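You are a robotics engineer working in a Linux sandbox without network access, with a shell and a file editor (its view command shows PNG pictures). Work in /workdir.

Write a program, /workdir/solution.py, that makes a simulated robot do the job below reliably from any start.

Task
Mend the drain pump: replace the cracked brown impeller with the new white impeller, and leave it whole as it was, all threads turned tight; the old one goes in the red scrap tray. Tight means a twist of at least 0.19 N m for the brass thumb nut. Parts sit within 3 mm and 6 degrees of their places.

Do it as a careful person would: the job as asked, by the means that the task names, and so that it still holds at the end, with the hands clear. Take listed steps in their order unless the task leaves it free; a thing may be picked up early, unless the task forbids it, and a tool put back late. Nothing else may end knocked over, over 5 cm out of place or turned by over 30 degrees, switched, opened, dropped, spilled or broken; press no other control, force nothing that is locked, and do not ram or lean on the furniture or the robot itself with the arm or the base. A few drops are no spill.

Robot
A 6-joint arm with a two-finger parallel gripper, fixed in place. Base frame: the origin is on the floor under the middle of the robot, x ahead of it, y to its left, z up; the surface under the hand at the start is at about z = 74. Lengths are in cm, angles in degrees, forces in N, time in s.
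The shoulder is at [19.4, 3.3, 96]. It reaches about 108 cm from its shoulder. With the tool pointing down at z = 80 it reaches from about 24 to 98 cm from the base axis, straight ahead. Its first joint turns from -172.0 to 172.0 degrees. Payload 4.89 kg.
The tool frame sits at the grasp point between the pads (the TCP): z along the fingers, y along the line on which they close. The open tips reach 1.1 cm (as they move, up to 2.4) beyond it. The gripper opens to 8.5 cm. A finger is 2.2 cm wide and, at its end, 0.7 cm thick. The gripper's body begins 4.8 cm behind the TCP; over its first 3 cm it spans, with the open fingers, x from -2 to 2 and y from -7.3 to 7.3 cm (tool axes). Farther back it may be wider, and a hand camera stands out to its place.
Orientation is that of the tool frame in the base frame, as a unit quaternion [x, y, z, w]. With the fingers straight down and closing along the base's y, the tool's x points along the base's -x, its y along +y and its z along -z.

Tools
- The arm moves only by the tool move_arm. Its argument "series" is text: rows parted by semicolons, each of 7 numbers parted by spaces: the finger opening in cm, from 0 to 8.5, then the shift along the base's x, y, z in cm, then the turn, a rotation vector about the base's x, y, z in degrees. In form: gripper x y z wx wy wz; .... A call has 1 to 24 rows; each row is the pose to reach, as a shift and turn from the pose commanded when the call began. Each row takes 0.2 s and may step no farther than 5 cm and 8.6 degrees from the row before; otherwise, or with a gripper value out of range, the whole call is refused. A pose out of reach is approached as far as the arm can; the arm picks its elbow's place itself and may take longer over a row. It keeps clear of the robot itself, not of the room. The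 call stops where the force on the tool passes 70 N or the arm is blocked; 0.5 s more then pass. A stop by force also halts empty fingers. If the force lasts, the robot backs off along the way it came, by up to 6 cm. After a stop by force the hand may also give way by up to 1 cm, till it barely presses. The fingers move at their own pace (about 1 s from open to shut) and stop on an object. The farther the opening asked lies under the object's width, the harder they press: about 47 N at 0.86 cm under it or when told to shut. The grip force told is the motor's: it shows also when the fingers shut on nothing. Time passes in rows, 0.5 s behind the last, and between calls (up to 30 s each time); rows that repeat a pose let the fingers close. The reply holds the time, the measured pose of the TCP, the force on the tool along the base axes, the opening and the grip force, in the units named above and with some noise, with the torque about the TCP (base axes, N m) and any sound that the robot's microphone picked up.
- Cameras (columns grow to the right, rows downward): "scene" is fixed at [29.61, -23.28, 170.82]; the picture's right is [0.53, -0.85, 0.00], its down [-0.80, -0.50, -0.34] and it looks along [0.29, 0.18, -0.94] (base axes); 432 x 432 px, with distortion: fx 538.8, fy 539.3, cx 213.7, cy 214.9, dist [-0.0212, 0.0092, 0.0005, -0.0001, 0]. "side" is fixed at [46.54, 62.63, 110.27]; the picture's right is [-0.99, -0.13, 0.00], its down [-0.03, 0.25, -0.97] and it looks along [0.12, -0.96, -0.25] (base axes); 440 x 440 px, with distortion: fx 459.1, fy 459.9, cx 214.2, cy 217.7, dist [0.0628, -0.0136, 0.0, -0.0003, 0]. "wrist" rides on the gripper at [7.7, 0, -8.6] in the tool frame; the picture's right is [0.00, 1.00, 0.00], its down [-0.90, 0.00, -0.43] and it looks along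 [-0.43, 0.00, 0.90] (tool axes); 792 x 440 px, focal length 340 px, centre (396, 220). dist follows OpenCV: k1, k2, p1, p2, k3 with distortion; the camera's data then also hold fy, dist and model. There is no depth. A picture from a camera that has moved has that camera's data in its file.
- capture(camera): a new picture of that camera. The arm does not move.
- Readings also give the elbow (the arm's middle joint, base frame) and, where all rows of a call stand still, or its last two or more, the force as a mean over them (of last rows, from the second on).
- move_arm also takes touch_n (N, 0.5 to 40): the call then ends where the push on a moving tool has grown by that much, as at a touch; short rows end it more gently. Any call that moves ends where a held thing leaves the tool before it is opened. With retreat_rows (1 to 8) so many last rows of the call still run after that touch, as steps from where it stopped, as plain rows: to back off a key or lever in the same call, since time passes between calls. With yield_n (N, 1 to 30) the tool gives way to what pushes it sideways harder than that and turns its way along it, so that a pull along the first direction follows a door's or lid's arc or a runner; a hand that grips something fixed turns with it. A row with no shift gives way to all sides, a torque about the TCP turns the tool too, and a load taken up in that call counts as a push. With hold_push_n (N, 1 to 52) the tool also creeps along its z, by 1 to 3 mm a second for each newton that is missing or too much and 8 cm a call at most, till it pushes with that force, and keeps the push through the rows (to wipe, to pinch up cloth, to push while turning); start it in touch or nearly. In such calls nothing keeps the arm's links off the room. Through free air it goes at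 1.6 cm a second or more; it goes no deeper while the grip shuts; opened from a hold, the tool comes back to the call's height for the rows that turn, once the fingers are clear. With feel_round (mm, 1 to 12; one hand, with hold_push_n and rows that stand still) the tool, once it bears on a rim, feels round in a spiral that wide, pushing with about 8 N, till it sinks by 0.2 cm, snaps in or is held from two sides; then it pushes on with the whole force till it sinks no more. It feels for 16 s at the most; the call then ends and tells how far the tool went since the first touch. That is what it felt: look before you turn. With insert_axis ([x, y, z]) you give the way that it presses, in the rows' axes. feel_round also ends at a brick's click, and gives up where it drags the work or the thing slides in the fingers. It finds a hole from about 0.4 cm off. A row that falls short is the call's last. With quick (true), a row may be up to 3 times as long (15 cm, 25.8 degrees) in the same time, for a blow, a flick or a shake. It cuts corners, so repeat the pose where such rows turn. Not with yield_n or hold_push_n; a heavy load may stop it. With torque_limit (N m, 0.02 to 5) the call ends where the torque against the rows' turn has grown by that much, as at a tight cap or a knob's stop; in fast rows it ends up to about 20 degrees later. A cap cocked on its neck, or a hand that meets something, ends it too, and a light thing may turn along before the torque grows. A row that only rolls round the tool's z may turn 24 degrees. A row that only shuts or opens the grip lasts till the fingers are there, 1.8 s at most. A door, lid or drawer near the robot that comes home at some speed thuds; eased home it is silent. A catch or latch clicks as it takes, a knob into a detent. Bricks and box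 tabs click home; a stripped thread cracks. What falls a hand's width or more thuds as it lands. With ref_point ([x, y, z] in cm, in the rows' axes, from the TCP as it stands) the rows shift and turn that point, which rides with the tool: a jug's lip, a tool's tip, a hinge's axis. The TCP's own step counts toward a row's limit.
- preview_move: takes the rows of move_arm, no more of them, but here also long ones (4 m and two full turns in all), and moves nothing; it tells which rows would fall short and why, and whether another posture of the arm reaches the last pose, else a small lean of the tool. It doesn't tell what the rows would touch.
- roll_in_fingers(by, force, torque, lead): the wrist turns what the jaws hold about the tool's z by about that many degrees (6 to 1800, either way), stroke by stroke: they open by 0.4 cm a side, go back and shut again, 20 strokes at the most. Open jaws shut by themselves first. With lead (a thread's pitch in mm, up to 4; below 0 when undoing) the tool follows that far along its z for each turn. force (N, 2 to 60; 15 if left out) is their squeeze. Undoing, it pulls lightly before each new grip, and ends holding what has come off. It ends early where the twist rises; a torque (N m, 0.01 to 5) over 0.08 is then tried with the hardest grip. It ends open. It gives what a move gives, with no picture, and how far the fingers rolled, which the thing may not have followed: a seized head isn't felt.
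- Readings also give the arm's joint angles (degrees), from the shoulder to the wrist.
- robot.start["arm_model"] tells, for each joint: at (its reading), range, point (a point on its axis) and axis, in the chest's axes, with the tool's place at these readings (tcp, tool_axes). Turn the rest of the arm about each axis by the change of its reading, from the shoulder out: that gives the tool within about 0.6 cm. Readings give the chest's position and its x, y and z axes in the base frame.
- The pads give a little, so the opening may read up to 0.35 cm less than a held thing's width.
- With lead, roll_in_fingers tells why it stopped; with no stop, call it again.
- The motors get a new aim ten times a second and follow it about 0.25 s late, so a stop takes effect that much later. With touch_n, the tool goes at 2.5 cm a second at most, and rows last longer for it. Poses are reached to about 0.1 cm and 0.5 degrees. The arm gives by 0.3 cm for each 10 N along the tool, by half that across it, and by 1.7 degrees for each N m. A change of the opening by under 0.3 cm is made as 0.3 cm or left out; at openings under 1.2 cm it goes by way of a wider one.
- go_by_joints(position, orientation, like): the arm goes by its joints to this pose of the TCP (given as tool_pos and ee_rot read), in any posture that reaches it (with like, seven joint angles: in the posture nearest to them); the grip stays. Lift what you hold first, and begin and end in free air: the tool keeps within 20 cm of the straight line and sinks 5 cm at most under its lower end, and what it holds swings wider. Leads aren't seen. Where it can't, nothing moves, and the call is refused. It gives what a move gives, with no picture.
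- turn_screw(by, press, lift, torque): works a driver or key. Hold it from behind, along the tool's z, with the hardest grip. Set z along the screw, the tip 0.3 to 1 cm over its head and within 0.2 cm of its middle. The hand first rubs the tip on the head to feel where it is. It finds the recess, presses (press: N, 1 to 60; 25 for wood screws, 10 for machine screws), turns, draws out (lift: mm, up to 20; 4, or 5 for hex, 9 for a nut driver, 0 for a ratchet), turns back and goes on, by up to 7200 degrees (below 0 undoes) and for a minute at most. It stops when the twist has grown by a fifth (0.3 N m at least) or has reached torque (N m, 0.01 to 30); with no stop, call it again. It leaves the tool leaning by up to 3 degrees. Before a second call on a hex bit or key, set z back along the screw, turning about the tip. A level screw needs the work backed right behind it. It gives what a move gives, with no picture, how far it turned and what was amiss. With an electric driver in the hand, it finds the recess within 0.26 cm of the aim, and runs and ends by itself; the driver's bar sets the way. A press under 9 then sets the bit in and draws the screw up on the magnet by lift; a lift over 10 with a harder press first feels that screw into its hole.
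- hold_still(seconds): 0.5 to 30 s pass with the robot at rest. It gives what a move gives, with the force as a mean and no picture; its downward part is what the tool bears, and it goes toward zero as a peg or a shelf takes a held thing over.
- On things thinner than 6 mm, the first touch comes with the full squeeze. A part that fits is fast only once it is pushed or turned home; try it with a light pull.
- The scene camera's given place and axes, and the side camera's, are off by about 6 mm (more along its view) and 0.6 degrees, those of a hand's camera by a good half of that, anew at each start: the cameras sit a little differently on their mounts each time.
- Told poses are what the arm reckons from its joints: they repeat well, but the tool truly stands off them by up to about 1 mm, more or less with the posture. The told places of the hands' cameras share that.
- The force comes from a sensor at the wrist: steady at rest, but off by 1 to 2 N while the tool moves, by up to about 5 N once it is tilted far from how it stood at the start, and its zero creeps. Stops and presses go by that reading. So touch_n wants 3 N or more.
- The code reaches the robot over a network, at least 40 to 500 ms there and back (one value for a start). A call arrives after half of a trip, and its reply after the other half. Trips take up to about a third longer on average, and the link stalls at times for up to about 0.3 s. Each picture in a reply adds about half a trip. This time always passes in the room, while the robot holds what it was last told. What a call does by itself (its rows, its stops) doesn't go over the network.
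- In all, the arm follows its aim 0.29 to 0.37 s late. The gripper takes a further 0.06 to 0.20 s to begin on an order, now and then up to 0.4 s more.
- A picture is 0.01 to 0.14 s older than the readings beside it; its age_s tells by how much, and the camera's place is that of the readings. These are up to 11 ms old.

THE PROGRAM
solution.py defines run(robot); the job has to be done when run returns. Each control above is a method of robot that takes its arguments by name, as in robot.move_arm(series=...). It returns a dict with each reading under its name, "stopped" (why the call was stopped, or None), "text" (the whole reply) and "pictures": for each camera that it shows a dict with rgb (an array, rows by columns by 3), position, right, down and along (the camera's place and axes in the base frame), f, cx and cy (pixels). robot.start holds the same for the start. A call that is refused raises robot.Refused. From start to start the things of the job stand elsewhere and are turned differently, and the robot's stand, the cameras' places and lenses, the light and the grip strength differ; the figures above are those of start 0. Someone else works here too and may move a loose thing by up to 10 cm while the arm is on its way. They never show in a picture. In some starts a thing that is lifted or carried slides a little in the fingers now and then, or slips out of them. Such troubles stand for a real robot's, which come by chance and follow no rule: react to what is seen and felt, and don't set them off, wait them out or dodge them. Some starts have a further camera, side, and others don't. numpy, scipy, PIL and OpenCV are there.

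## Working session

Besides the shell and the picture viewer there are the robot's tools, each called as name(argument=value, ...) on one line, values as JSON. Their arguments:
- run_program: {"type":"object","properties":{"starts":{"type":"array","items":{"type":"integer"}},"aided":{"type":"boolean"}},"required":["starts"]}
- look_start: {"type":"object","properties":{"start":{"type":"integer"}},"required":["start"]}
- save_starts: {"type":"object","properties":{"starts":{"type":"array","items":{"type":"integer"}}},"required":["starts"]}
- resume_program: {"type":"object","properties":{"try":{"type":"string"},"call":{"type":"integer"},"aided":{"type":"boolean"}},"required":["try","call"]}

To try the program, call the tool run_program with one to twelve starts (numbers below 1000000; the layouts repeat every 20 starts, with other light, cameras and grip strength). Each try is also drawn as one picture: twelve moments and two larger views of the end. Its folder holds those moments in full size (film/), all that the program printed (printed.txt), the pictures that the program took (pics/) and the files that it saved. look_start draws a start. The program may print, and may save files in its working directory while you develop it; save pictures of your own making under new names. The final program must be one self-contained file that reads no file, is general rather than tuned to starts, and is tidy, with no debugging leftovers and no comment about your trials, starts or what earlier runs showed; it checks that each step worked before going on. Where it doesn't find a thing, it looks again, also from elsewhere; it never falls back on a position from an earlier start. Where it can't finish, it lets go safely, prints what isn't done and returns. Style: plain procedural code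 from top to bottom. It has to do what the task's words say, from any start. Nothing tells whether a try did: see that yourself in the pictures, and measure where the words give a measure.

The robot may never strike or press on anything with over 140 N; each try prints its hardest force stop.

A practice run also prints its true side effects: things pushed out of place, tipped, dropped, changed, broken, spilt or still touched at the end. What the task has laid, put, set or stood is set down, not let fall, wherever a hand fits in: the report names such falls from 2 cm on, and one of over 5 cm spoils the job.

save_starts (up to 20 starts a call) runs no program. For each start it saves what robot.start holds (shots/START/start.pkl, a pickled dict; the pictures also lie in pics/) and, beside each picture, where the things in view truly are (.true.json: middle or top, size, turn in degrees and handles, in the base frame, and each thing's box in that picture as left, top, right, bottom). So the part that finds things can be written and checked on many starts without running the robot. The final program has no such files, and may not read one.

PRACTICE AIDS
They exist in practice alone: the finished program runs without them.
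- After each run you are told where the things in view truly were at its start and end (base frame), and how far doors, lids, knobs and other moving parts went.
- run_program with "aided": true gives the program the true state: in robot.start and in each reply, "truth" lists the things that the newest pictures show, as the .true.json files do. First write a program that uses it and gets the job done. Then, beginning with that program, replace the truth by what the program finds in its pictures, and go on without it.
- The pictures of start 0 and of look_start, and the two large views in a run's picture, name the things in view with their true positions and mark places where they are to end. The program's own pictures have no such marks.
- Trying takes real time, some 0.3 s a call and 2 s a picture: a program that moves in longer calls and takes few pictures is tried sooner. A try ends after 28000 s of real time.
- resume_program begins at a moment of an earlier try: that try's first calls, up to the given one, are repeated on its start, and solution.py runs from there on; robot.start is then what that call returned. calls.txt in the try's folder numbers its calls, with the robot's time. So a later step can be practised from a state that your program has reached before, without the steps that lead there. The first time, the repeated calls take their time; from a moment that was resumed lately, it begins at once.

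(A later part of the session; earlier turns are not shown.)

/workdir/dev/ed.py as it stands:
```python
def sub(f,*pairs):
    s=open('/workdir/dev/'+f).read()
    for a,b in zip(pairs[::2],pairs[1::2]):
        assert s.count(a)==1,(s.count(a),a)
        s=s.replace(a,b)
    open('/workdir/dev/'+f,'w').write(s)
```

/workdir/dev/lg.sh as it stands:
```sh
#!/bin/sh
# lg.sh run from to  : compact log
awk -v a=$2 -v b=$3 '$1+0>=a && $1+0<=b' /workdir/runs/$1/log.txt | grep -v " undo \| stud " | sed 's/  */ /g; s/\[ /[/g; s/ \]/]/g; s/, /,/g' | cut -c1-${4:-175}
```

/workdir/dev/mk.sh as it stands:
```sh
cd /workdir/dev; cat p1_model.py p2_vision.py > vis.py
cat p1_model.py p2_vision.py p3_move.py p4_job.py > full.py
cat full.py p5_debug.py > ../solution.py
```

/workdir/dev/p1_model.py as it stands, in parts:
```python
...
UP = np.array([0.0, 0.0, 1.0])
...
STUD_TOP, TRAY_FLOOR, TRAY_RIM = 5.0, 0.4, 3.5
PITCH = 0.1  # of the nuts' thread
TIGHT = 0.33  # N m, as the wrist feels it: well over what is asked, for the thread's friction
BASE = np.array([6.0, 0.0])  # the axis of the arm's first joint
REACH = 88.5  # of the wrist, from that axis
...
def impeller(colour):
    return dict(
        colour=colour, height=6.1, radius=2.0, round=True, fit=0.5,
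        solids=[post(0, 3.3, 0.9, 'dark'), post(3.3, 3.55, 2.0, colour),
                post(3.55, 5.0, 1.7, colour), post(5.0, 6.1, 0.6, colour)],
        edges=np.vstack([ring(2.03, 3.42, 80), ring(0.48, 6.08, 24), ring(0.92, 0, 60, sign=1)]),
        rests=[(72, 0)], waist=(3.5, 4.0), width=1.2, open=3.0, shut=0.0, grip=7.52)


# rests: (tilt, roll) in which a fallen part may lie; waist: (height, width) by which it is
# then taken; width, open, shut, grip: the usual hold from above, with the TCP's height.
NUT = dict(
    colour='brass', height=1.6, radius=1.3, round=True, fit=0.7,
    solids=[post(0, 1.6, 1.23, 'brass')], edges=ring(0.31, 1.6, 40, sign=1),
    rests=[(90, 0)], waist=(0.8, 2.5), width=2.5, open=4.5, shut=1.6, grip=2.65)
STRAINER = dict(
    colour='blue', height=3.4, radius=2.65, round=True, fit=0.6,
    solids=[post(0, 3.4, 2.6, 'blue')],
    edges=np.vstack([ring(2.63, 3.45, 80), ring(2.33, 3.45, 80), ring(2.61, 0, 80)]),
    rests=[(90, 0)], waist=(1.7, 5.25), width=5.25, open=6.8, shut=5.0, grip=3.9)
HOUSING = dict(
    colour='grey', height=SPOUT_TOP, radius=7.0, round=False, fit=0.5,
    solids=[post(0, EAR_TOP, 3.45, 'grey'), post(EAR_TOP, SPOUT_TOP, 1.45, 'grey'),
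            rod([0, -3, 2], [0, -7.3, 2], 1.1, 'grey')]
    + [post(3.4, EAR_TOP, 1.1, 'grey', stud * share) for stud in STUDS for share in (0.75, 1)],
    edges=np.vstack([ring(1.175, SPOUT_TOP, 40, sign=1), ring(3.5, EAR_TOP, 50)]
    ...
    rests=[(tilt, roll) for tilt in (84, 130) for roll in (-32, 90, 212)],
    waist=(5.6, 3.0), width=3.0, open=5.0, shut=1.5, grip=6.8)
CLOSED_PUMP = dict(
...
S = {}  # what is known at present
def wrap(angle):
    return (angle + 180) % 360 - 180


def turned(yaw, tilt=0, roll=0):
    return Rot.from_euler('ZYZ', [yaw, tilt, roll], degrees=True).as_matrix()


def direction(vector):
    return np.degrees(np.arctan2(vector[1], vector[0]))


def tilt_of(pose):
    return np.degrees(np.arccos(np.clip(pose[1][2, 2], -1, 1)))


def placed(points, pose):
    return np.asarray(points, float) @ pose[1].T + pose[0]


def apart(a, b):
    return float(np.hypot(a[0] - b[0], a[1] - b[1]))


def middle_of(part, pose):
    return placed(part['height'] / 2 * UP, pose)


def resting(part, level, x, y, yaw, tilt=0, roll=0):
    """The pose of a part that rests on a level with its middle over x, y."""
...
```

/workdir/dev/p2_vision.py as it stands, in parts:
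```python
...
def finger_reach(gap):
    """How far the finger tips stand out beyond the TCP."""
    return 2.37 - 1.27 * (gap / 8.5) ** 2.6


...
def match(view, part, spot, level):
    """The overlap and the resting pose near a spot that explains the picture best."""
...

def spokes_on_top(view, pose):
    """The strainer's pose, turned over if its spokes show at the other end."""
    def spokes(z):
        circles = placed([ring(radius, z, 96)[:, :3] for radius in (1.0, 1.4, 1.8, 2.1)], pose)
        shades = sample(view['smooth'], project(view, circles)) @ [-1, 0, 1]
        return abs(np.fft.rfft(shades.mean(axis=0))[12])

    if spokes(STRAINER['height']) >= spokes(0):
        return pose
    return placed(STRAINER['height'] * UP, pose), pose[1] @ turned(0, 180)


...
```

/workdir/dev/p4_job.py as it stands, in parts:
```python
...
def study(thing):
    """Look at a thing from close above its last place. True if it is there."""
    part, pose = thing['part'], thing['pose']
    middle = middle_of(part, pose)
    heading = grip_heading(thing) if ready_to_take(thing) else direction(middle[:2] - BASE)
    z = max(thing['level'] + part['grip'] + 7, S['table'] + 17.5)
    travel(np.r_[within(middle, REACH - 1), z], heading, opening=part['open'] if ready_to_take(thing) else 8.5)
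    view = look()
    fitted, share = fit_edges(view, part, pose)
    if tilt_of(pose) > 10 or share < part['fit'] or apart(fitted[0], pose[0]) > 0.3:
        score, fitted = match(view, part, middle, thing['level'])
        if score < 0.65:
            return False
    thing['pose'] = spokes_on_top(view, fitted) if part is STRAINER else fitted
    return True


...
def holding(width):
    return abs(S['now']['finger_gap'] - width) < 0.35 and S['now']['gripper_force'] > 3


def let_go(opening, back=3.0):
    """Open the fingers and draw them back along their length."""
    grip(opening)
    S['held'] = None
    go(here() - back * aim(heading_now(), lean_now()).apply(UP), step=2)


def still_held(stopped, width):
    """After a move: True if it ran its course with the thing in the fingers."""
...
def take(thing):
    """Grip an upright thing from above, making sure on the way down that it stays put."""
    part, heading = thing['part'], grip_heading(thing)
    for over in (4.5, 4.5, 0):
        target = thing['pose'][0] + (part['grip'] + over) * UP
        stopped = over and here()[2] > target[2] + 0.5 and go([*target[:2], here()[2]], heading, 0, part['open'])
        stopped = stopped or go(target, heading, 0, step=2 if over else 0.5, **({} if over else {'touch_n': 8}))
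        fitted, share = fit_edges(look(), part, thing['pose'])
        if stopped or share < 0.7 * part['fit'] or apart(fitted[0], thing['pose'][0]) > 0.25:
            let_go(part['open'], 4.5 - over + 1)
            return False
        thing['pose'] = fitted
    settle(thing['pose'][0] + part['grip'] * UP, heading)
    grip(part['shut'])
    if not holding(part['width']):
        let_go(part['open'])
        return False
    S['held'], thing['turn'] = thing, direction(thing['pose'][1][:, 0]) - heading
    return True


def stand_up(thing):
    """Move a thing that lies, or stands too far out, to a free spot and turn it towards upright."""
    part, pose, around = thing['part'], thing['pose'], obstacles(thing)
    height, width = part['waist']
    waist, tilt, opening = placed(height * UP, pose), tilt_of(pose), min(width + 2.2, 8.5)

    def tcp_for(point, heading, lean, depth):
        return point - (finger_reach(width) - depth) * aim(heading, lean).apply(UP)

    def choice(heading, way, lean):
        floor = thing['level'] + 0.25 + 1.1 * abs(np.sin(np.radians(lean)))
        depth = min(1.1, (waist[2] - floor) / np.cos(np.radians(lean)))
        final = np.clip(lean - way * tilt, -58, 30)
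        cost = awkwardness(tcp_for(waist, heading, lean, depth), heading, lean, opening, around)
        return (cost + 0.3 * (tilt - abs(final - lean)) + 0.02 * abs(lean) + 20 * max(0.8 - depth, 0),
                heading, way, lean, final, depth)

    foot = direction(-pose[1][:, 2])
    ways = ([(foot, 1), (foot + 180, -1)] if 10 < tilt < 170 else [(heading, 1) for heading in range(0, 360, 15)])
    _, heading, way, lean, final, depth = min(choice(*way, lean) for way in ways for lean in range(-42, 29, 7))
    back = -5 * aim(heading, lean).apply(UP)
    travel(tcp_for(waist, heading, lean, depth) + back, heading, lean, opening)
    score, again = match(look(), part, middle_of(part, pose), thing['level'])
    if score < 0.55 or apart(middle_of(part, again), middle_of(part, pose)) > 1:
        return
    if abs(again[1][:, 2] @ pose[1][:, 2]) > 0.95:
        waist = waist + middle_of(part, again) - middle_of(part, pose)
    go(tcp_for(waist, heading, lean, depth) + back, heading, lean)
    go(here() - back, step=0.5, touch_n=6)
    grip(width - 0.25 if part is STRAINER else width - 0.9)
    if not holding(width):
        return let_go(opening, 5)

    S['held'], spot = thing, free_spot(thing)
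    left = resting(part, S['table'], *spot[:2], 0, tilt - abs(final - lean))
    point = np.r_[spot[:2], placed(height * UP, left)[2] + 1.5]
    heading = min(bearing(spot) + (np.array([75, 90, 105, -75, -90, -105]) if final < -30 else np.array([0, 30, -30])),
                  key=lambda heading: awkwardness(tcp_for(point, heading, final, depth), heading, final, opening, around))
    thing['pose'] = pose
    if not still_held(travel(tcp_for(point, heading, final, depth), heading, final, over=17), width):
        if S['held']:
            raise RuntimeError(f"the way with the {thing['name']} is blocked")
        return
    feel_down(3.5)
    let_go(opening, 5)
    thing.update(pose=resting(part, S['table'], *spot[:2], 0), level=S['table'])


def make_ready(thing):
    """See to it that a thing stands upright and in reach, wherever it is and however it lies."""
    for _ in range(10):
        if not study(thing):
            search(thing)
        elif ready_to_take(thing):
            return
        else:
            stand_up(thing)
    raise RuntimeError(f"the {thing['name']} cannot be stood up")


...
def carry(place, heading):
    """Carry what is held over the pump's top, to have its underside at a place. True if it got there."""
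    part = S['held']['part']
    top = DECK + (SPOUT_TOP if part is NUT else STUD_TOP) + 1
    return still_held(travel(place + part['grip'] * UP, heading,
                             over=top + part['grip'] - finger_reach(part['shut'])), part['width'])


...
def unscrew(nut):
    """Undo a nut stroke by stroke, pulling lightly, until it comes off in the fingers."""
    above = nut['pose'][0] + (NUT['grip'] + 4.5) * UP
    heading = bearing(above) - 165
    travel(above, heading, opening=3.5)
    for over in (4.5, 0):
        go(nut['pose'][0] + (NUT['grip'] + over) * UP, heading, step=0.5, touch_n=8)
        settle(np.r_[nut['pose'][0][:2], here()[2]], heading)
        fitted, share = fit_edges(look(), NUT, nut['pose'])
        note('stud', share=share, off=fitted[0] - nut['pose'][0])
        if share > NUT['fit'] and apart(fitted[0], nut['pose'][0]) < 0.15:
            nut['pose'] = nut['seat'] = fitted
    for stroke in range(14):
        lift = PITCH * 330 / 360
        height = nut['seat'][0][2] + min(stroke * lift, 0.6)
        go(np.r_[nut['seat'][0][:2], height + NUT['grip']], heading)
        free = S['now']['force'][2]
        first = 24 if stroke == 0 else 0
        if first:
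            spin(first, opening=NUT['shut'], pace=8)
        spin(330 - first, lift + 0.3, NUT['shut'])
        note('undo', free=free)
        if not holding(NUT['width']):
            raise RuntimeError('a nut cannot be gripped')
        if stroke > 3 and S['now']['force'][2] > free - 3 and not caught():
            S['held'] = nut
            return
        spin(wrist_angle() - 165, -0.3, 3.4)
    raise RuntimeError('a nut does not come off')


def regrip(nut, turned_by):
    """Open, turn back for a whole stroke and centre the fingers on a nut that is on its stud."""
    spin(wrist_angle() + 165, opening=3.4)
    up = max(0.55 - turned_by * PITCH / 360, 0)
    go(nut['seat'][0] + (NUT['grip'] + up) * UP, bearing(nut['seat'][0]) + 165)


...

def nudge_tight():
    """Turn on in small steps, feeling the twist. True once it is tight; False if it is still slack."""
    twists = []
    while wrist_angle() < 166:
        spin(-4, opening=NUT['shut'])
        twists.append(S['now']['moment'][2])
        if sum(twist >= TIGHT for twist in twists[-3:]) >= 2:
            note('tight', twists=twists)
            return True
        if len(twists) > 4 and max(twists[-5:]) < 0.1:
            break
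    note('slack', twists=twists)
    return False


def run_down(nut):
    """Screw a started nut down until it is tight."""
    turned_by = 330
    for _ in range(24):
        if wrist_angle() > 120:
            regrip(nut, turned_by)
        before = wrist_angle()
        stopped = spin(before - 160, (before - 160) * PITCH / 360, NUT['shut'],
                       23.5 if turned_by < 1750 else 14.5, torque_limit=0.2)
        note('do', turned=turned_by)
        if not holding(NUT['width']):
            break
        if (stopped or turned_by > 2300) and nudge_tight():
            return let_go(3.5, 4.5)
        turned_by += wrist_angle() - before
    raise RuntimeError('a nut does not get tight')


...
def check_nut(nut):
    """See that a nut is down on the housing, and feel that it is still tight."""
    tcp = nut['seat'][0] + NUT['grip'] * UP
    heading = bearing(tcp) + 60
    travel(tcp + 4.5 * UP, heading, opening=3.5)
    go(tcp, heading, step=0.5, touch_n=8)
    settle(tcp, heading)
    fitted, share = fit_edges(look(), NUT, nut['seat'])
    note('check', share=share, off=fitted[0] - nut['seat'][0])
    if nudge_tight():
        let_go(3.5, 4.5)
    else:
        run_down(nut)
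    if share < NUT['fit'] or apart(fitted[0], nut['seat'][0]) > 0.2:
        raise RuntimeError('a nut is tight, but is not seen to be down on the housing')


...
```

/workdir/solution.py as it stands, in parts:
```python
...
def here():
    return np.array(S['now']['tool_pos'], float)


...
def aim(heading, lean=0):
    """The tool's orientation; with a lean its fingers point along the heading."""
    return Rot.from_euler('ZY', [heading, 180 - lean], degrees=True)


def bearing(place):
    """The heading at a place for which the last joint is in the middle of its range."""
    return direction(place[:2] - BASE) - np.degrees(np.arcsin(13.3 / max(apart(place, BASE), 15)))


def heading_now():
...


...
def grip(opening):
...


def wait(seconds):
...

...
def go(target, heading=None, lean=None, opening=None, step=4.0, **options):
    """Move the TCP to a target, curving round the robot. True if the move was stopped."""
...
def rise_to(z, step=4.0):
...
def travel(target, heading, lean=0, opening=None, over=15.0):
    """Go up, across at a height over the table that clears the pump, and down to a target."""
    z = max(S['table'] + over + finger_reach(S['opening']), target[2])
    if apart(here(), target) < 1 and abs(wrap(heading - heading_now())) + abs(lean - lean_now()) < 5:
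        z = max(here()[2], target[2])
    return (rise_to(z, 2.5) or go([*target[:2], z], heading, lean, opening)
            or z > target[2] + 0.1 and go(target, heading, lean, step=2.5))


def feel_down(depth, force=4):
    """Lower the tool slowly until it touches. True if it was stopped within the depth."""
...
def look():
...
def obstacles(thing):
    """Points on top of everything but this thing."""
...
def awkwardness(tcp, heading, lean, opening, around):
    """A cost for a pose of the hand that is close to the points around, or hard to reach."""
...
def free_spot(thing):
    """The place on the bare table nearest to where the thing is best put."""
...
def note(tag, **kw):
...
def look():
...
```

```bash
cd /workdir/runs && ../dev/lg.sh 013_start27 560 920 230 | head -60
```

```text
 566.7 offer share=1.00 slide=0.22 tilt=0.90 off=[0.04 0.01 -2.61] | [64.05,35.73,88.11] F[0.0,-0.5,-1.1] g2.57/31.9 j-165
 569.5 offer share=1.00 slide=0.22 tilt=0.96 off=[0.03 0.04 -2.61] | [63.96,35.75,88.13] F[0.1,-0.2,-1.1] g2.57/31.3 j-165
 569.5 <offer r=True pose=P([62.57 14.53 74.01] t0 y-45.3) | [63.96,35.75,88.13] F[0.1,-0.2,-1.1] g2.57/31.3 j-165
 571.6 sink short=0.02 shift=[0. 0. 0.] | [63.95,35.78,87.25] F[0.4,-0.3,-0.6] g2.51/30.9 j-165 STOP
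 575.6 started | [64.06,35.79,87.15] F[2.4,1.4,4.5] g2.4/35.6 j165
 576.9 EARLY stopped in row 4: the force on the tool changed by as much as was asked; the commanded pose now lies on the row's line,as far along as the tool got f=4 | [64.06,35.79,87.15] F[0.0,-0.6,-1.0] g2.4/35.8 j165 STOP
 576.9 <start_thread r=True pose=P([62.57 14.53 74.01] t0 y-45.3) | [64.06,35.79,87.15] F[0.0,-0.6,-1.0] g2.4/35.8 j165 STOP
 586.0 do turned=330 | [64.06,35.78,86.99] F[1.6,2.0,-0.5] g2.57/30.7 j160
 595.0 do turned=654.80 | [64.05,35.78,86.92] F[-0.1,-0.7,-0.3] g2.59/34.2 j160
 603.9 do turned=979.30 | [63.97,35.73,86.89] F[-1.1,-2.8,0.0] g2.51/31.2 j160
 613.2 do turned=1304.40 | [64.03,35.77,86.7] F[-0.2,-1.1,-0.6] g2.4/36.5 j160
 622.0 do turned=1629.50 | [64.04,35.78,86.67] F[-0.3,-0.4,-0.8] g2.51/29.8 j160
 632.2 do turned=1954.90 | [64.03,35.77,86.59] F[0.1,-0.6,-0.2] g2.4/33.9 j86 STOP
 637.5 tight twists=(0.22,0.30,0.30,0.31,0.34,0.37) | [64.03,35.8,86.58] F[0.1,-1.0,-0.7] g2.4/34.3 j109
 640.1 <screw_on r=None pose=P([64.02 35.76 84.01] t0 y-45.1) | [64.03,35.79,91.06] F[0.2,-0.6,-1.0] g3.51/0.1 j110
 640.1 >screw_on a=(nut) | [64.03,35.79,91.06] F[0.2,-0.6,-1.0] g3.51/0.1 j110
 645.0 <study r=True pose=P([67.42 9.52 74.01] t0 y-44.8) | [67.46,9.46,91.54] F[0.2,-0.7,-0.2] g4.51/0.1 j-49
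 658.6 <take r=True pose=P([67.45 9.54 74.01] t0 y-44.8) | [67.46,9.46,76.63] F[0.2,-0.7,-0.4] g2.57/30.7 j-49
 665.7 <carry r=True | [55.53,33.91,90.72] F[0.2,-1.0,-1.1] g2.57/30.6 j-165
 667.4 offer share=1.00 slide=0.12 tilt=0.00 off=[-0.04 -0.02 -2.61] | [55.59,33.91,90.69] F[0.1,-1.1,-1.2] g2.57/30.8 j-165
 674.9 offer share=1.00 slide=0.12 tilt=0.00 off=[-0.02 0.05 -2.61] | [55.69,33.95,88.15] F[0.3,-0.8,-1.3] g2.57/31.3 j-165
 680.3 offer share=1.00 slide=0.12 tilt=0.00 off=[-0.02 0.01 -2.62] | [55.68,33.9,88.1] F[0.2,-0.7,-1.5] g2.57/31.2 j-165
 683.1 <offer r=True pose=P([67.45 9.54 74.01] t0 y-44.8) | [55.65,33.93,88.09] F[0.2,-0.7,-0.9] g2.57/31.1 j-165
 685.0 sink short=0.06 shift=[0. 0. 0.] | [55.65,33.92,87.25] F[-0.2,-0.6,-0.8] g2.57/30.5 j-165 STOP
 689.2 started | [55.62,33.92,87.15] F[-1.2,1.5,5.7] g2.57/30.7 j165
 690.8 EARLY stopped in row 5: the force on the tool changed by as much as was asked; the commanded pose now lies on the row's line,as far along as the tool got f=4 | [55.61,33.92,87.15] F[-0.2,-0.4,-1.3] g2.57/30.6 j165 STOP
 690.8 <start_thread r=True pose=P([67.45 9.54 74.01] t0 y-44.8) | [55.61,33.92,87.15] F[-0.2,-0.4,-1.3] g2.57/30.6 j165 STOP
 699.8 do turned=330 | [55.66,33.92,86.98] F[0.4,1.8,-0.8] g2.59/34.2 j160
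 709.0 do turned=655.40 | [55.62,33.9,86.97] F[0.0,-0.6,-0.8] g2.48/29.8 j160
 718.1 do turned=980.90 | [55.63,33.92,86.95] F[0.4,-1.2,-0.7] g2.4/35.9 j160
 727.1 do turned=1305.70 | [55.68,33.95,86.75] F[4.8,2.4,-1.1] g2.4/34.7 j160
 736.4 do turned=1630.50 | [55.69,33.96,86.68] F[4.2,2.4,-1.1] g2.4/35.3 j160
 746.2 do turned=1955.70 | [55.64,33.93,86.64] F[-1.1,-1.3,0.2] g2.4/33.8 j27 STOP
 755.9 tight twists=(0.18,0.12,0.20,0.17,0.22,0.19,0.21,0.24,0.29,0.35,0.39) | [55.65,33.94,86.62] F[-0.5,-1.3,0.0] g2.4/33.8 j70
 758.5 <screw_on r=None pose=P([55.61 33.9 84.01] t0 y-45.1) | [55.69,33.89,91.14] F[0.0,-0.7,-0.8] g3.51/0.0 j71
 758.5 >screw_on a=(nut) | [55.69,33.89,91.14] F[0.0,-0.7,-0.8] g3.51/0.0 j71
 762.5 <study r=True pose=P([72.41 4.56 74.01] t0 y-45.0) | [72.39,4.55,91.54] F[0.1,-0.6,-0.9] g4.51/0.1 j-53
 775.6 <take r=True pose=P([72.44 4.56 74.01] t0 y-45.0) | [72.43,4.54,76.62] F[0.3,-0.8,-0.9] g2.4/36.0 j-52
 782.5 <carry r=True | [62.07,27.39,90.65] F[-0.2,-1.4,-1.3] g2.4/35.9 j-165
 787.9 offer share=1.00 slide=0.16 tilt=0.40 off=[0.04 -0.01 -2.63] | [62.19,27.35,90.71] F[0.0,-0.9,-1.4] g2.4/35.8 j-165
 793.5 offer share=1.00 slide=0.20 tilt=0.00 off=[0.01 -0.02 -2.59] | [62.08,27.38,88.1] F[0.0,-1.0,-1.1] g2.4/35.9 j-165
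 798.9 offer share=1.00 slide=0.17 tilt=0.44 off=[-0.04 0.01 -2.62] | [62.14,27.42,88.11] F[0.3,-0.9,-1.4] g2.4/36.1 j-165
 804.3 <offer r=True pose=P([72.44 4.56 74.01] t0 y-45.0) | [62.24,27.39,88.08] F[0.3,-0.7,-1.3] g2.4/36.1 j-165
 806.3 sink short=0.04 shift=[0. 0. 0.] | [62.16,27.37,87.22] F[0.2,-0.8,-0.4] g2.4/35.8 j-165 STOP
 810.3 started | [62.17,27.38,87.15] F[-0.8,-0.8,3.6] g2.4/35.8 j165
 811.9 EARLY stopped in row 5: the force on the tool changed by as much as was asked; the commanded pose now lies on the row's line,as far along as the tool got f=4 | [62.17,27.38,87.15] F[0.0,-0.8,-1.5] g2.4/36.3 j165 STOP
 811.9 <start_thread r=True pose=P([72.44 4.56 74.01] t0 y-45.0) | [62.17,27.38,87.15] F[0.0,-0.8,-1.5] g2.4/36.3 j165 STOP
 821.0 do turned=330 | [62.17,27.38,87.06] F[-0.2,-0.9,-0.6] g2.57/31.3 j160
 829.8 do turned=655.20 | [62.17,27.4,86.95] F[0.8,-0.6,-0.4] g2.59/33.8 j160
 838.7 do turned=980.10 | [62.15,27.34,86.86] F[0.0,0.0,-1.1] g2.51/31.2 j160
 847.7 do turned=1304.90 | [62.13,27.33,86.85] F[-0.3,-0.4,2.4] g2.4/35.8 j160
 856.8 do turned=1629.90 | [62.2,27.41,86.72] F[4.3,-0.9,-0.7] g2.4/35.2 j160
 866.2 do turned=1954.70 | [62.19,27.39,86.63] F[0.0,-0.4,-0.1] g2.4/34.2 j56 STOP
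 867.9 tight twists=(0.36,0.41) | [62.19,27.39,86.63] F[-0.7,-1.0,-0.2] g2.4/33.1 j63
 870.3 <screw_on r=None pose=P([62.14 27.38 84.01] t0 y-45.1) | [62.19,27.38,91.12] F[-0.1,-0.5,-0.7] g3.51/0.2 j64
 870.3 >check_nut a=(nut) | [62.19,27.38,91.12] F[-0.1,-0.5,-0.7] g3.51/0.2 j64
 880.5 check share=1.00 off=[0.04 0.04 0.] | [64.05,35.77,86.66] F[0.1,-0.6,-0.6] g3.51/0.2 j-60
 890.9 tight twists=(0.36,0.31,0.25,0.22,0.14,0.07,-0.04,0.08,0.45,0.53) | [64.05,35.82,86.66] F[0.2,-1.0,-0.7] g2.48/35.0 j-21
 893.5 <check_nut r=None pose=P([64.02 35.76 84.01] t0 y-45.1) | [64.01,35.71,91.18] F[0.0,-0.7,-1.1] g3.48/0.0 j-20
 893.5 >check_nut a=(nut) | [64.01,35.71,91.18] F[0.0,-0.7,-1.1] g3.48/0.0 j-20
```

```bash
cd /workdir/runs && for s in 20 23 24 25 26 27 28 30 31; do echo -n "$s: "; grep "tight\|slack" 013_start$s/log.txt | sed 's/.* \(tight\|slack\) twists=(\([^)]*\)).*/\1:\2/' | python3 -c "
import sys
for l in sys.stdin:
    k,v=l.strip().split(':'); v=[float(x) for x in v.split(',') if x]; print(k[0],len(v),'%.2f/%.2f'%(min(v),max(v)) if v else '',end=' | ')
print()"; done; ../dev/lg.sh 013_start31 480 1180 150 | grep -v " do \|EARLY\|started\|carry r=True\|<park\|>park\|start_thread\|tight" | cut -d'|' -f1 | head -100
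```

```text
20: t 8 0.14/0.40 | t 18 0.13/0.38 | t 9 0.16/0.41 | t 7 -0.07/0.59 | t 15 -0.12/0.42 | t 10 0.10/0.68 | 
23: t 13 -0.08/0.33 | t 16 0.14/0.37 | t 14 0.12/0.50 | t 3 0.17/0.63 | t 8 0.02/0.38 | t 10 -0.12/0.46 | 
24: t 6 0.20/0.34 | t 12 0.18/0.38 | t 4 0.24/0.39 | t 2 0.38/0.42 | t 11 0.00/0.40 | t 4 -0.07/0.47 | 
25: t 6 0.22/0.42 | t 16 0.13/0.42 | t 10 0.17/0.37 | t 3 0.17/0.43 | t 16 -0.06/0.40 | t 7 -0.12/0.40 | 
26: t 12 -0.06/0.36 | t 13 0.15/0.42 | t 7 0.18/0.39 | t 2 0.36/0.45 | t 8 0.03/0.49 | t 8 -0.07/0.42 | 
27: t 6 0.22/0.37 | t 11 0.12/0.39 | t 2 0.36/0.41 | t 10 -0.04/0.53 | t 3 0.30/0.43 | t 2 0.33/0.34 | 
28: t 9 0.18/0.36 | t 16 0.09/0.42 | t 7 0.17/0.38 | t 2 0.44/0.46 | t 8 0.06/0.39 | t 8 -0.03/0.43 | 
30: t 7 0.22/0.41 | t 12 0.17/0.33 | t 8 0.14/0.39 | t 4 -0.09/0.56 | t 10 0.10/0.54 | t 8 -0.12/0.37 | 
31: t 2 0.36/0.41 | t 3 0.31/0.43 | t 2 0.38/0.48 | t 2 0.55/0.68 | t 8 -0.22/0.61 | t 2 0.41/0.62 | 
 491.2 <take r=True pose=P([67.68 32.28 76.85] t0 y-45.0) 
 498.3 <over_tray r=True 
 502.6 <over_tray r=True 
 509.3 <set_down r=True pose=P([54.29 57.14 74.45] t0 y-45.0) 
 509.3 <scrap r=None pose=P([54.29 57.14 74.45] t0 y-45.0) 
 509.3 >install a=(new impeller,P([67.61 32.2 76.85] t0 y-45.0),80.95) 
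 515.2 <study r=True pose=P([85.44 30.7 74.05] t0 y0.0) 
 529.1 <take r=True pose=P([85.48 30.69 74.05] t0 y0.0) 
 532.8 STOPPED stopped in row 4: the held thing left the tool; the commanded pose is now the measured one 
 535.2 <carry r=False 
 535.2 <offer r=False pose=P([85.48 30.69 74.05] t0 y0.0) 
 538.4 <study r=True pose=P([85.45 30.71 74.05] t0 y0.0) 
 558.1 <take r=True pose=P([85.48 30.69 74.05] t0 y0.0) 
 573.3 offer share=0.93 slide=0.33 tilt=0.50 off=[-0.03 -0.06 -7.56] 
 583.7 offer share=0.93 slide=0.65 tilt=0.34 off=[-0.04 -0. -7.56] 
 588.2 offer share=0.97 slide=0.53 tilt=0.30 off=[-0.04 -0.03 -7.58] 
 588.2 <offer r=True pose=P([85.48 30.69 74.05] t0 y0.0) 
 594.6 sink short=-0.01 shift=[0. 0. 0.] 
 598.0 seated share=0.69 off=[0.04 -0.03 0.] 
 598.0 <install r=None pose=P([67.61 32.2 76.85] t0 y-45.0) 
 598.0 >install a=(strainer,P([67.61 32.2 80.05] t0 y-45.0),81.05) 
 602.7 <study r=True pose=P([57.14 42.84 74.05] t0 y-44.8) 
 616.3 <take r=True pose=P([57.14 42.79 74.05] t0 y-44.8) 
 632.2 offer share=0.92 slide=0.90 tilt=0.61 off=[-0. 0.01 -3.89] 
 635.1 offer share=0.83 slide=0.91 tilt=0.00 off=[-0.03 -0.02 -3.87] 
 635.1 offer share=0.84 slide=0.93 tilt=0.00 off=[-0.03 -0.02 -3.87] 
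 635.1 <offer r=True pose=P([57.14 42.79 74.05] t0 y-44.8) 
 639.2 sink short=-0.12 shift=[0. 0. 0.] 
 642.5 seated share=0.91 off=[0.04 -0.01 0.] 
 642.5 <install r=None pose=P([67.61 32.2 80.05] t0 y-45.0) 
 642.5 >install a=(housing,P([67.61 32.2 80.05] t0 y-45.0),82.25) 
 647.2 <study r=True pose=P([44.26 37.05 74.05] t0 y-45.0) 
 666.5 <take r=True pose=P([44.28 37.05 74.05] t0 y-45.1) 
 682.0 offer share=0.78 slide=0.05 tilt=0.16 off=[-0.04 0.04 -6.81] 
 684.9 offer share=0.78 slide=0.08 tilt=0.00 off=[-0.02 0.05 -6.8] 
 684.9 offer share=0.76 slide=0.09 tilt=0.00 off=[-0.02 0.05 -6.79] 
 684.9 <offer r=True pose=P([44.28 37.05 74.05] t0 y-45.1) 
 690.0 sink short=-0.01 shift=[0. 0. 0.] 
 693.4 seated share=0.72 off=[0.13 -0. 0.] 
 693.4 <install r=None pose=P([67.61 32.2 80.05] t0 y-45.0) 
 693.4 >screw_on a=(nut) 
 696.1 <study r=True pose=P([69.9 14.6 74.05] t0 y-45.3) 
 711.6 <take r=True pose=P([69.94 14.59 74.05] t0 y-45.3) 
 728.0 offer share=1.00 slide=5.44 tilt=0.31 off=[0.06 0.07 -2.79] 
 728.0 <offer r=False pose=P([69.94 14.59 74.05] t0 y-45.3) 
 744.4 <set_down r=True pose=P([69.74 14.52 74.05] t0 y-45.4) 
 747.7 <study r=True pose=P([69.8 14.48 74.05] t0 y-45.4) 
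 760.5 <take r=True pose=P([69.82 14.5 74.05] t0 y-45.4) 
 776.3 offer share=1.00 slide=2.47 tilt=0.56 off=[0.07 0.07 -2.74] 
 776.3 <offer r=False pose=P([69.82 14.5 74.05] t0 y-45.4) 
 789.6 <set_down r=True pose=P([69.74 14.52 74.05] t0 y-45.4) 
 793.0 <study r=True pose=P([69.88 14.52 74.05] t0 y-45.4) 
 807.4 <take r=True pose=P([69.88 14.54 74.05] t0 y-45.4) 
 825.6 offer share=1.00 slide=0.18 tilt=0.00 off=[0.17 0.04 -2.65] 
 836.2 offer share=1.00 slide=0.18 tilt=0.00 off=[0.13 0.03 -2.65] 
 844.6 offer share=1.00 slide=0.18 tilt=0.00 off=[0.16 0.01 -2.66] 
 850.3 <offer r=True pose=P([69.88 14.54 74.05] t0 y-45.4) 
 852.7 sink short=-0.03 shift=[0. 0. 0.] 
 927.4 <screw_on r=None pose=P([71.19 35.81 84.05] t0 y-45.0) 
 927.4 >screw_on a=(nut) 
 932.3 <study r=True pose=P([74.84 9.76 74.05] t0 y-44.7) 
 953.1 <take r=True pose=P([74.83 9.73 74.05] t0 y-44.7) 
 971.6 offer share=1.00 slide=0.19 tilt=0.00 off=[0.19 0.03 -2.68] 
 980.6 offer share=1.00 slide=4.55 tilt=0.00 off=[0.2 0.05 -2.67] 
 980.6 <offer r=False pose=P([74.83 9.73 74.05] t0 y-44.7) 
 995.3 <set_down r=True pose=P([74.69 9.57 74.05] t0 y-44.7) 
 998.6 <study r=True pose=P([74.65 9.48 74.05] t0 y-44.7) 
1019.4 <take r=True pose=P([74.65 9.49 74.05] t0 y-44.7) 
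1026.0 STOPPED stopped in row 6: the held thing left the tool; the commanded pose is now the measured one 
1026.0 HEARD thud 
1028.5 <carry r=False 
1028.5 <offer r=False pose=P([74.65 9.49 74.05] t0 y-44.7) 
1034.0 lowfit share=0.00 d=[0. 0. 0.] n=98 
1034.0 <study r=True pose=P([73.65 7.89 74.05] t0 y0.0) 
1054.3 <take r=True pose=P([73.66 7.92 74.05] t0 y0.0) 
1071.0 offer share=1.00 slide=0.15 tilt=0.00 off=[0.1 0.07 -2.67] 
1081.6 offer share=1.00 slide=0.16 tilt=0.33 off=[0.1 0.05 -2.66] 
1089.9 offer share=1.00 slide=0.16 tilt=0.60 off=[0.1 0.06 -2.67] 
1098.2 <offer r=True pose=P([73.66 7.92 74.05] t0 y0.0) 
1100.5 sink short=-0.04 shift=[0. 0. 0.] 
1177.8 <screw_on r=None pose=P([62.77 33.94 84.05] t0 y-45.0) 
1177.8 >screw_on a=(nut) 
```

```bash
cd /workdir/dev && python - <<'E'
from ed import sub
sub('p1_model.py', """        rests=[(72, 0)], waist=(3.5, 4.0), width=1.2, open=3.0, shut=0.0, grip=7.52)
""", """        rests=[(72, 0)], sway=3, waist=(3.5, 4.0), width=1.2, open=3.0, bite=1.0, grip=7.52)
""",
"""# rests: (tilt, roll) in which a fallen part may lie; waist: (height, width) by which it is
# then taken; width, open, shut, grip: the usual hold from above, with the TCP's height.
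""", """# fit: the share of its edges that shows at least; rests: (tilt, roll) in which it may lie;
# sway: the tilt from which it rights itself; waist: (height, width) by which it is taken when
# it lies; width, open, grip: the usual hold from above, with the TCP's height over its
# underside; bite: how far under its width the fingers are told to shut.
""",
"rests=[(90, 0)], waist=(0.8, 2.5), width=2.5, open=4.5, shut=1.6, grip=2.65)", "rests=[(90, 0)], sway=25, waist=(0.8, 2.5), width=2.5, open=4.5, bite=0.9, grip=2.65)",
"rests=[(90, 0)], waist=(1.7, 5.25), width=5.25, open=6.8, shut=5.0, grip=3.9)", "rests=[(90, 0)], sway=20, waist=(1.7, 5.2), width=5.2, open=6.8, bite=0.25, grip=3.9)",
"waist=(5.6, 3.0), width=3.0, open=5.0, shut=1.5, grip=6.8)", "sway=10, waist=(5.6, 3.0), width=3.0, open=5.0, bite=1.5, grip=6.8)",
"PITCH = 0.1  # of the nuts' thread\n", "PITCH = 0.1  # of the nuts' thread\nLOOSE, SHUT = 3.5, 1.6  # the fingers' openings round a nut on its stud\n")
sub('p2_vision.py', '''def spokes_on_top(view, pose):
    """The strainer's pose, turned over if its spokes show at the other end."""
''', '''def spokes_on_top(view, pose):
    """True if the standing strainer's spokes show at its upper end, as they should."""
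''', """    if spokes(STRAINER['height']) >= spokes(0):
        return pose
    return placed(STRAINER['height'] * UP, pose), pose[1] @ turned(0, 180)
""", """    return spokes(STRAINER['height']) >= spokes(0)
""")
s=open('p4_job.py').read()
s=s.replace("NUT['shut']","SHUT").replace("opening=3.5","opening=LOOSE").replace("-0.3, 3.4)","-0.3, LOOSE)").replace("opening=3.4","opening=LOOSE").replace("let_go(3.5, 4.5)","let_go(LOOSE, 4.5)")
a=s.index('def stand_up'); b=s.index('def make_ready')
s=s[:a]+'''def stand_up(thing):
    """Move a thing that lies, or stands too far out, to a free spot. If the hand has room for it,
    turn the thing upright, or on its side if it is upside down; else lay it so that there will be."""
    part, pose, around = thing['part'], thing['pose'], obstacles(thing)
    height, width = part['waist']
    waist, tilt, opening = placed(height * UP, pose), tilt_of(pose), width + 2.2
    wanted = tilt if tilt < 100 else tilt - 90

    def tcp_for(point, heading, lean, depth):
        return point - (finger_reach(width) - depth) * aim(heading, lean).apply(UP)

    def choice(heading, way, lean):
        floor = thing['level'] + 0.25 + 1.1 * abs(np.sin(np.radians(lean)))
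        depth = min(1.1, (waist[2] - floor) / np.cos(np.radians(lean)))
        final = np.clip(lean - way * wanted, -58, 30)
        short = wanted - abs(final - lean)
        cost = (awkwardness(tcp_for(waist, heading, lean, depth), heading, lean, opening, around)
                + 0.02 * abs(lean) + 20 * max(0.8 - depth, 0) + (0.1 * short if short < part['sway'] else 6))
        return cost, heading, lean, final if short < part['sway'] else lean, depth

    foot = direction(-pose[1][:, 2])
    ways = [(foot, 1), (foot + 180, -1)] if 10 < tilt < 170 else [(angle, 1) for angle in range(0, 360, 15)]
    _, heading, lean, final, depth = min(choice(*way, lean) for way in ways for lean in range(-42, 29, 7))
    note('plan', heading=heading, lean=lean, final=final, depth=depth, cost=_)
    back = -5 * aim(heading, lean).apply(UP)
    travel(tcp_for(waist, heading, lean, depth) + back, heading, lean, opening)
    score, again = match(look(), part, middle_of(part, pose), thing['level'])
    note('again', score=score, pose=again)
    if score < 0.55 or apart(middle_of(part, again), middle_of(part, pose)) > 1:
        return
    if abs(again[1][:, 2] @ pose[1][:, 2]) > 0.95:
        waist = waist + middle_of(part, again) - middle_of(part, pose)
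    go(tcp_for(waist, heading, lean, depth) + back, heading, lean)
    go(here() - back, step=0.5, touch_n=6)
    if not squeeze(thing, width):
        return let_go(opening, 5)

    spot, axes = free_spot(thing), aim(heading, lean).inv().as_matrix() @ pose[1]
    left = resting(part, S['table'], *spot[:2], 0, tilt - abs(final - lean))
    point = np.r_[spot[:2], placed(height * UP, left)[2] + 1.5]
    heading = min(bearing(spot) + np.array([90, -90, 75, -75, 105, -105]), key=lambda heading:
                  awkwardness(tcp_for(point, heading, final, depth), heading, final, opening, around))
    if not still_held(travel(tcp_for(point, heading, final, depth), heading, final, over=17), width):
        if S['held']:
            raise RuntimeError(f"the way with the {thing['name']} is blocked")
        return
    feel_down(3.5)
    note('release', want=tcp_for(point - 1.5 * UP, heading, final, depth))
    let_go(opening, 5)
    lying = direction(aim(heading, final).apply(axes[:, 2])), tilt_of(left) if tilt_of(left) > 30 else 0
    thing.update(pose=resting(part, S['table'], *spot[:2], *lying), level=S['table'])


'''+s[b:]
open('p4_job.py','w').write(s)
sub('p4_job.py', """    thing['pose'] = spokes_on_top(view, fitted) if part is STRAINER else fitted
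    return True
""", """    if part is STRAINER:
        lies = tilt_of(fitted) > 10
        if not (fitted[1][:, 2] @ pose[1][:, 2] > 0 if lies else spokes_on_top(view, fitted)):
            fitted = placed(part['height'] * UP, fitted), fitted[1] @ turned(0, 180)
    thing['pose'] = fitted
    return True
""",
'''def let_go(opening, back=3.0):''', '''def squeeze(thing, width):
    """Shut the fingers on a thing, no harder than it needs. True if they hold it."""
    grip(max(width - thing['part']['bite'], 0))
    if S['now']['gripper_force'] < 12:
        grip(max(S['opening'] - 0.3, 0))
    S['held'] = thing if holding(width) else None
    return bool(S['held'])


def let_go(opening, back=3.0):''',
"""    grip(part['shut'])
    if not holding(part['width']):
        let_go(part['open'])
        return False
    S['held'], thing['turn'] = thing, direction(thing['pose'][1][:, 0]) - heading
""", """    if not squeeze(thing, part['width']):
        let_go(part['open'])
        return False
    thing['turn'] = direction(thing['pose'][1][:, 0]) - heading
""",
"finger_reach(part['shut'])", "finger_reach(S['opening'])",
'''def nudge_tight():
    """Turn on in small steps, feeling the twist. True once it is tight; False if it is still slack."""
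''', '''def nudge_tight(proofs):
    """Turn on in small steps, feeling the twist. True once the nut has borne a tight twist
    so many times; False if it is still slack."""
''', "twists[-3:]) >= 2:", "twists[-3:]) >= proofs:",
"and nudge_tight():", "and nudge_tight(2):", "    if nudge_tight():", "    if nudge_tight(1):")
sub('p1_model.py', "width=1.2, open=3.0, bite=1.0,", "width=1.2, open=3.0, bite=1.2,")
E
cat > p6_mischief.py <<'E'


# ================= practice: drop things on purpose
_travel = travel; _M = {}
def travel(target, heading, lean=0, opening=None, over=15.0):
    import sys
    th = S.get('held')
    if 'rng' not in _M: _M['rng'] = np.random.default_rng(int(S['robot'].start['pictures']['wrist']['rgb'].sum()))
    rng = _M['rng']
    caller = [f.name for f in traceback.extract_stack()]
    if th and 'offer' in caller and th['name'] not in _M and MODE:
        _M[th['name']] = 1; op = S['opening']; part = th['part']
        rise_to(S['table'] + over + 2.3, 2.5)
        if MODE == 'topple':
            ln = -rng.uniform(55, 70); p = free_spot(th) + np.r_[rng.uniform(-2, 2, 2), 0]
            around = obstacles(th); z = S['table'] + rng.uniform(6, 8) + (2 if part is HOUSING else 0)
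            hs = sorted(bearing(p) + rng.uniform(-150, 150, 12), key=lambda h: awkwardness(np.r_[p[:2], z], h, ln, 6, around) > 0)
            d = -(part['grip'] - part['height'] / 2) * aim(hs[0], ln).apply(UP) * [1, 1, 0]
            go(np.r_[p[:2], S['table'] + 22] + d, hs[0], ln); go(np.r_[p[:2], z] + d, hs[0], ln)
        else:
            f = rng.uniform(.45, 1); p = here() * (1 - f) + f * np.array(target); go(np.r_[p[:2], here()[2]], heading_now() + f * wrap(heading - heading_now()))
        note('MISCHIEF ' + th['name']); grip(op + 3.5 if op < 4.5 else 8.4); wait(.4); rise_to(S['table'] + 22); go(here(), None, 0); grip(op)
        return True
    return _travel(target, heading, lean, opening, over)
E
cat mk.sh; sh mk.sh; (cat p6_mischief.py; echo "MODE = 'topple'") >> ../solution.py; python -m pyflakes ../solution.py 2>/dev/null | head; grep -n "shut" p4_job.py
```

```text
cd /workdir/dev; cat p1_model.py p2_vision.py > vis.py
cat p1_model.py p2_vision.py p3_move.py p4_job.py > full.py
cat full.py p5_debug.py > ../solution.py
```

```bash
cd /workdir/dev && sed -i 's/open=6.8, bite=0.25/open=6.8, bite=0.2/' p1_model.py && cat > mkm.sh <<'E'
cd /workdir/dev; sh mk.sh; (cat p6_mischief.py; echo "MODE = '$1'") >> ../solution.py
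E
sh mkm.sh topple; python -c "import ast;ast.parse(open('/workdir/solution.py').read())"
```

```text
(no output)
```

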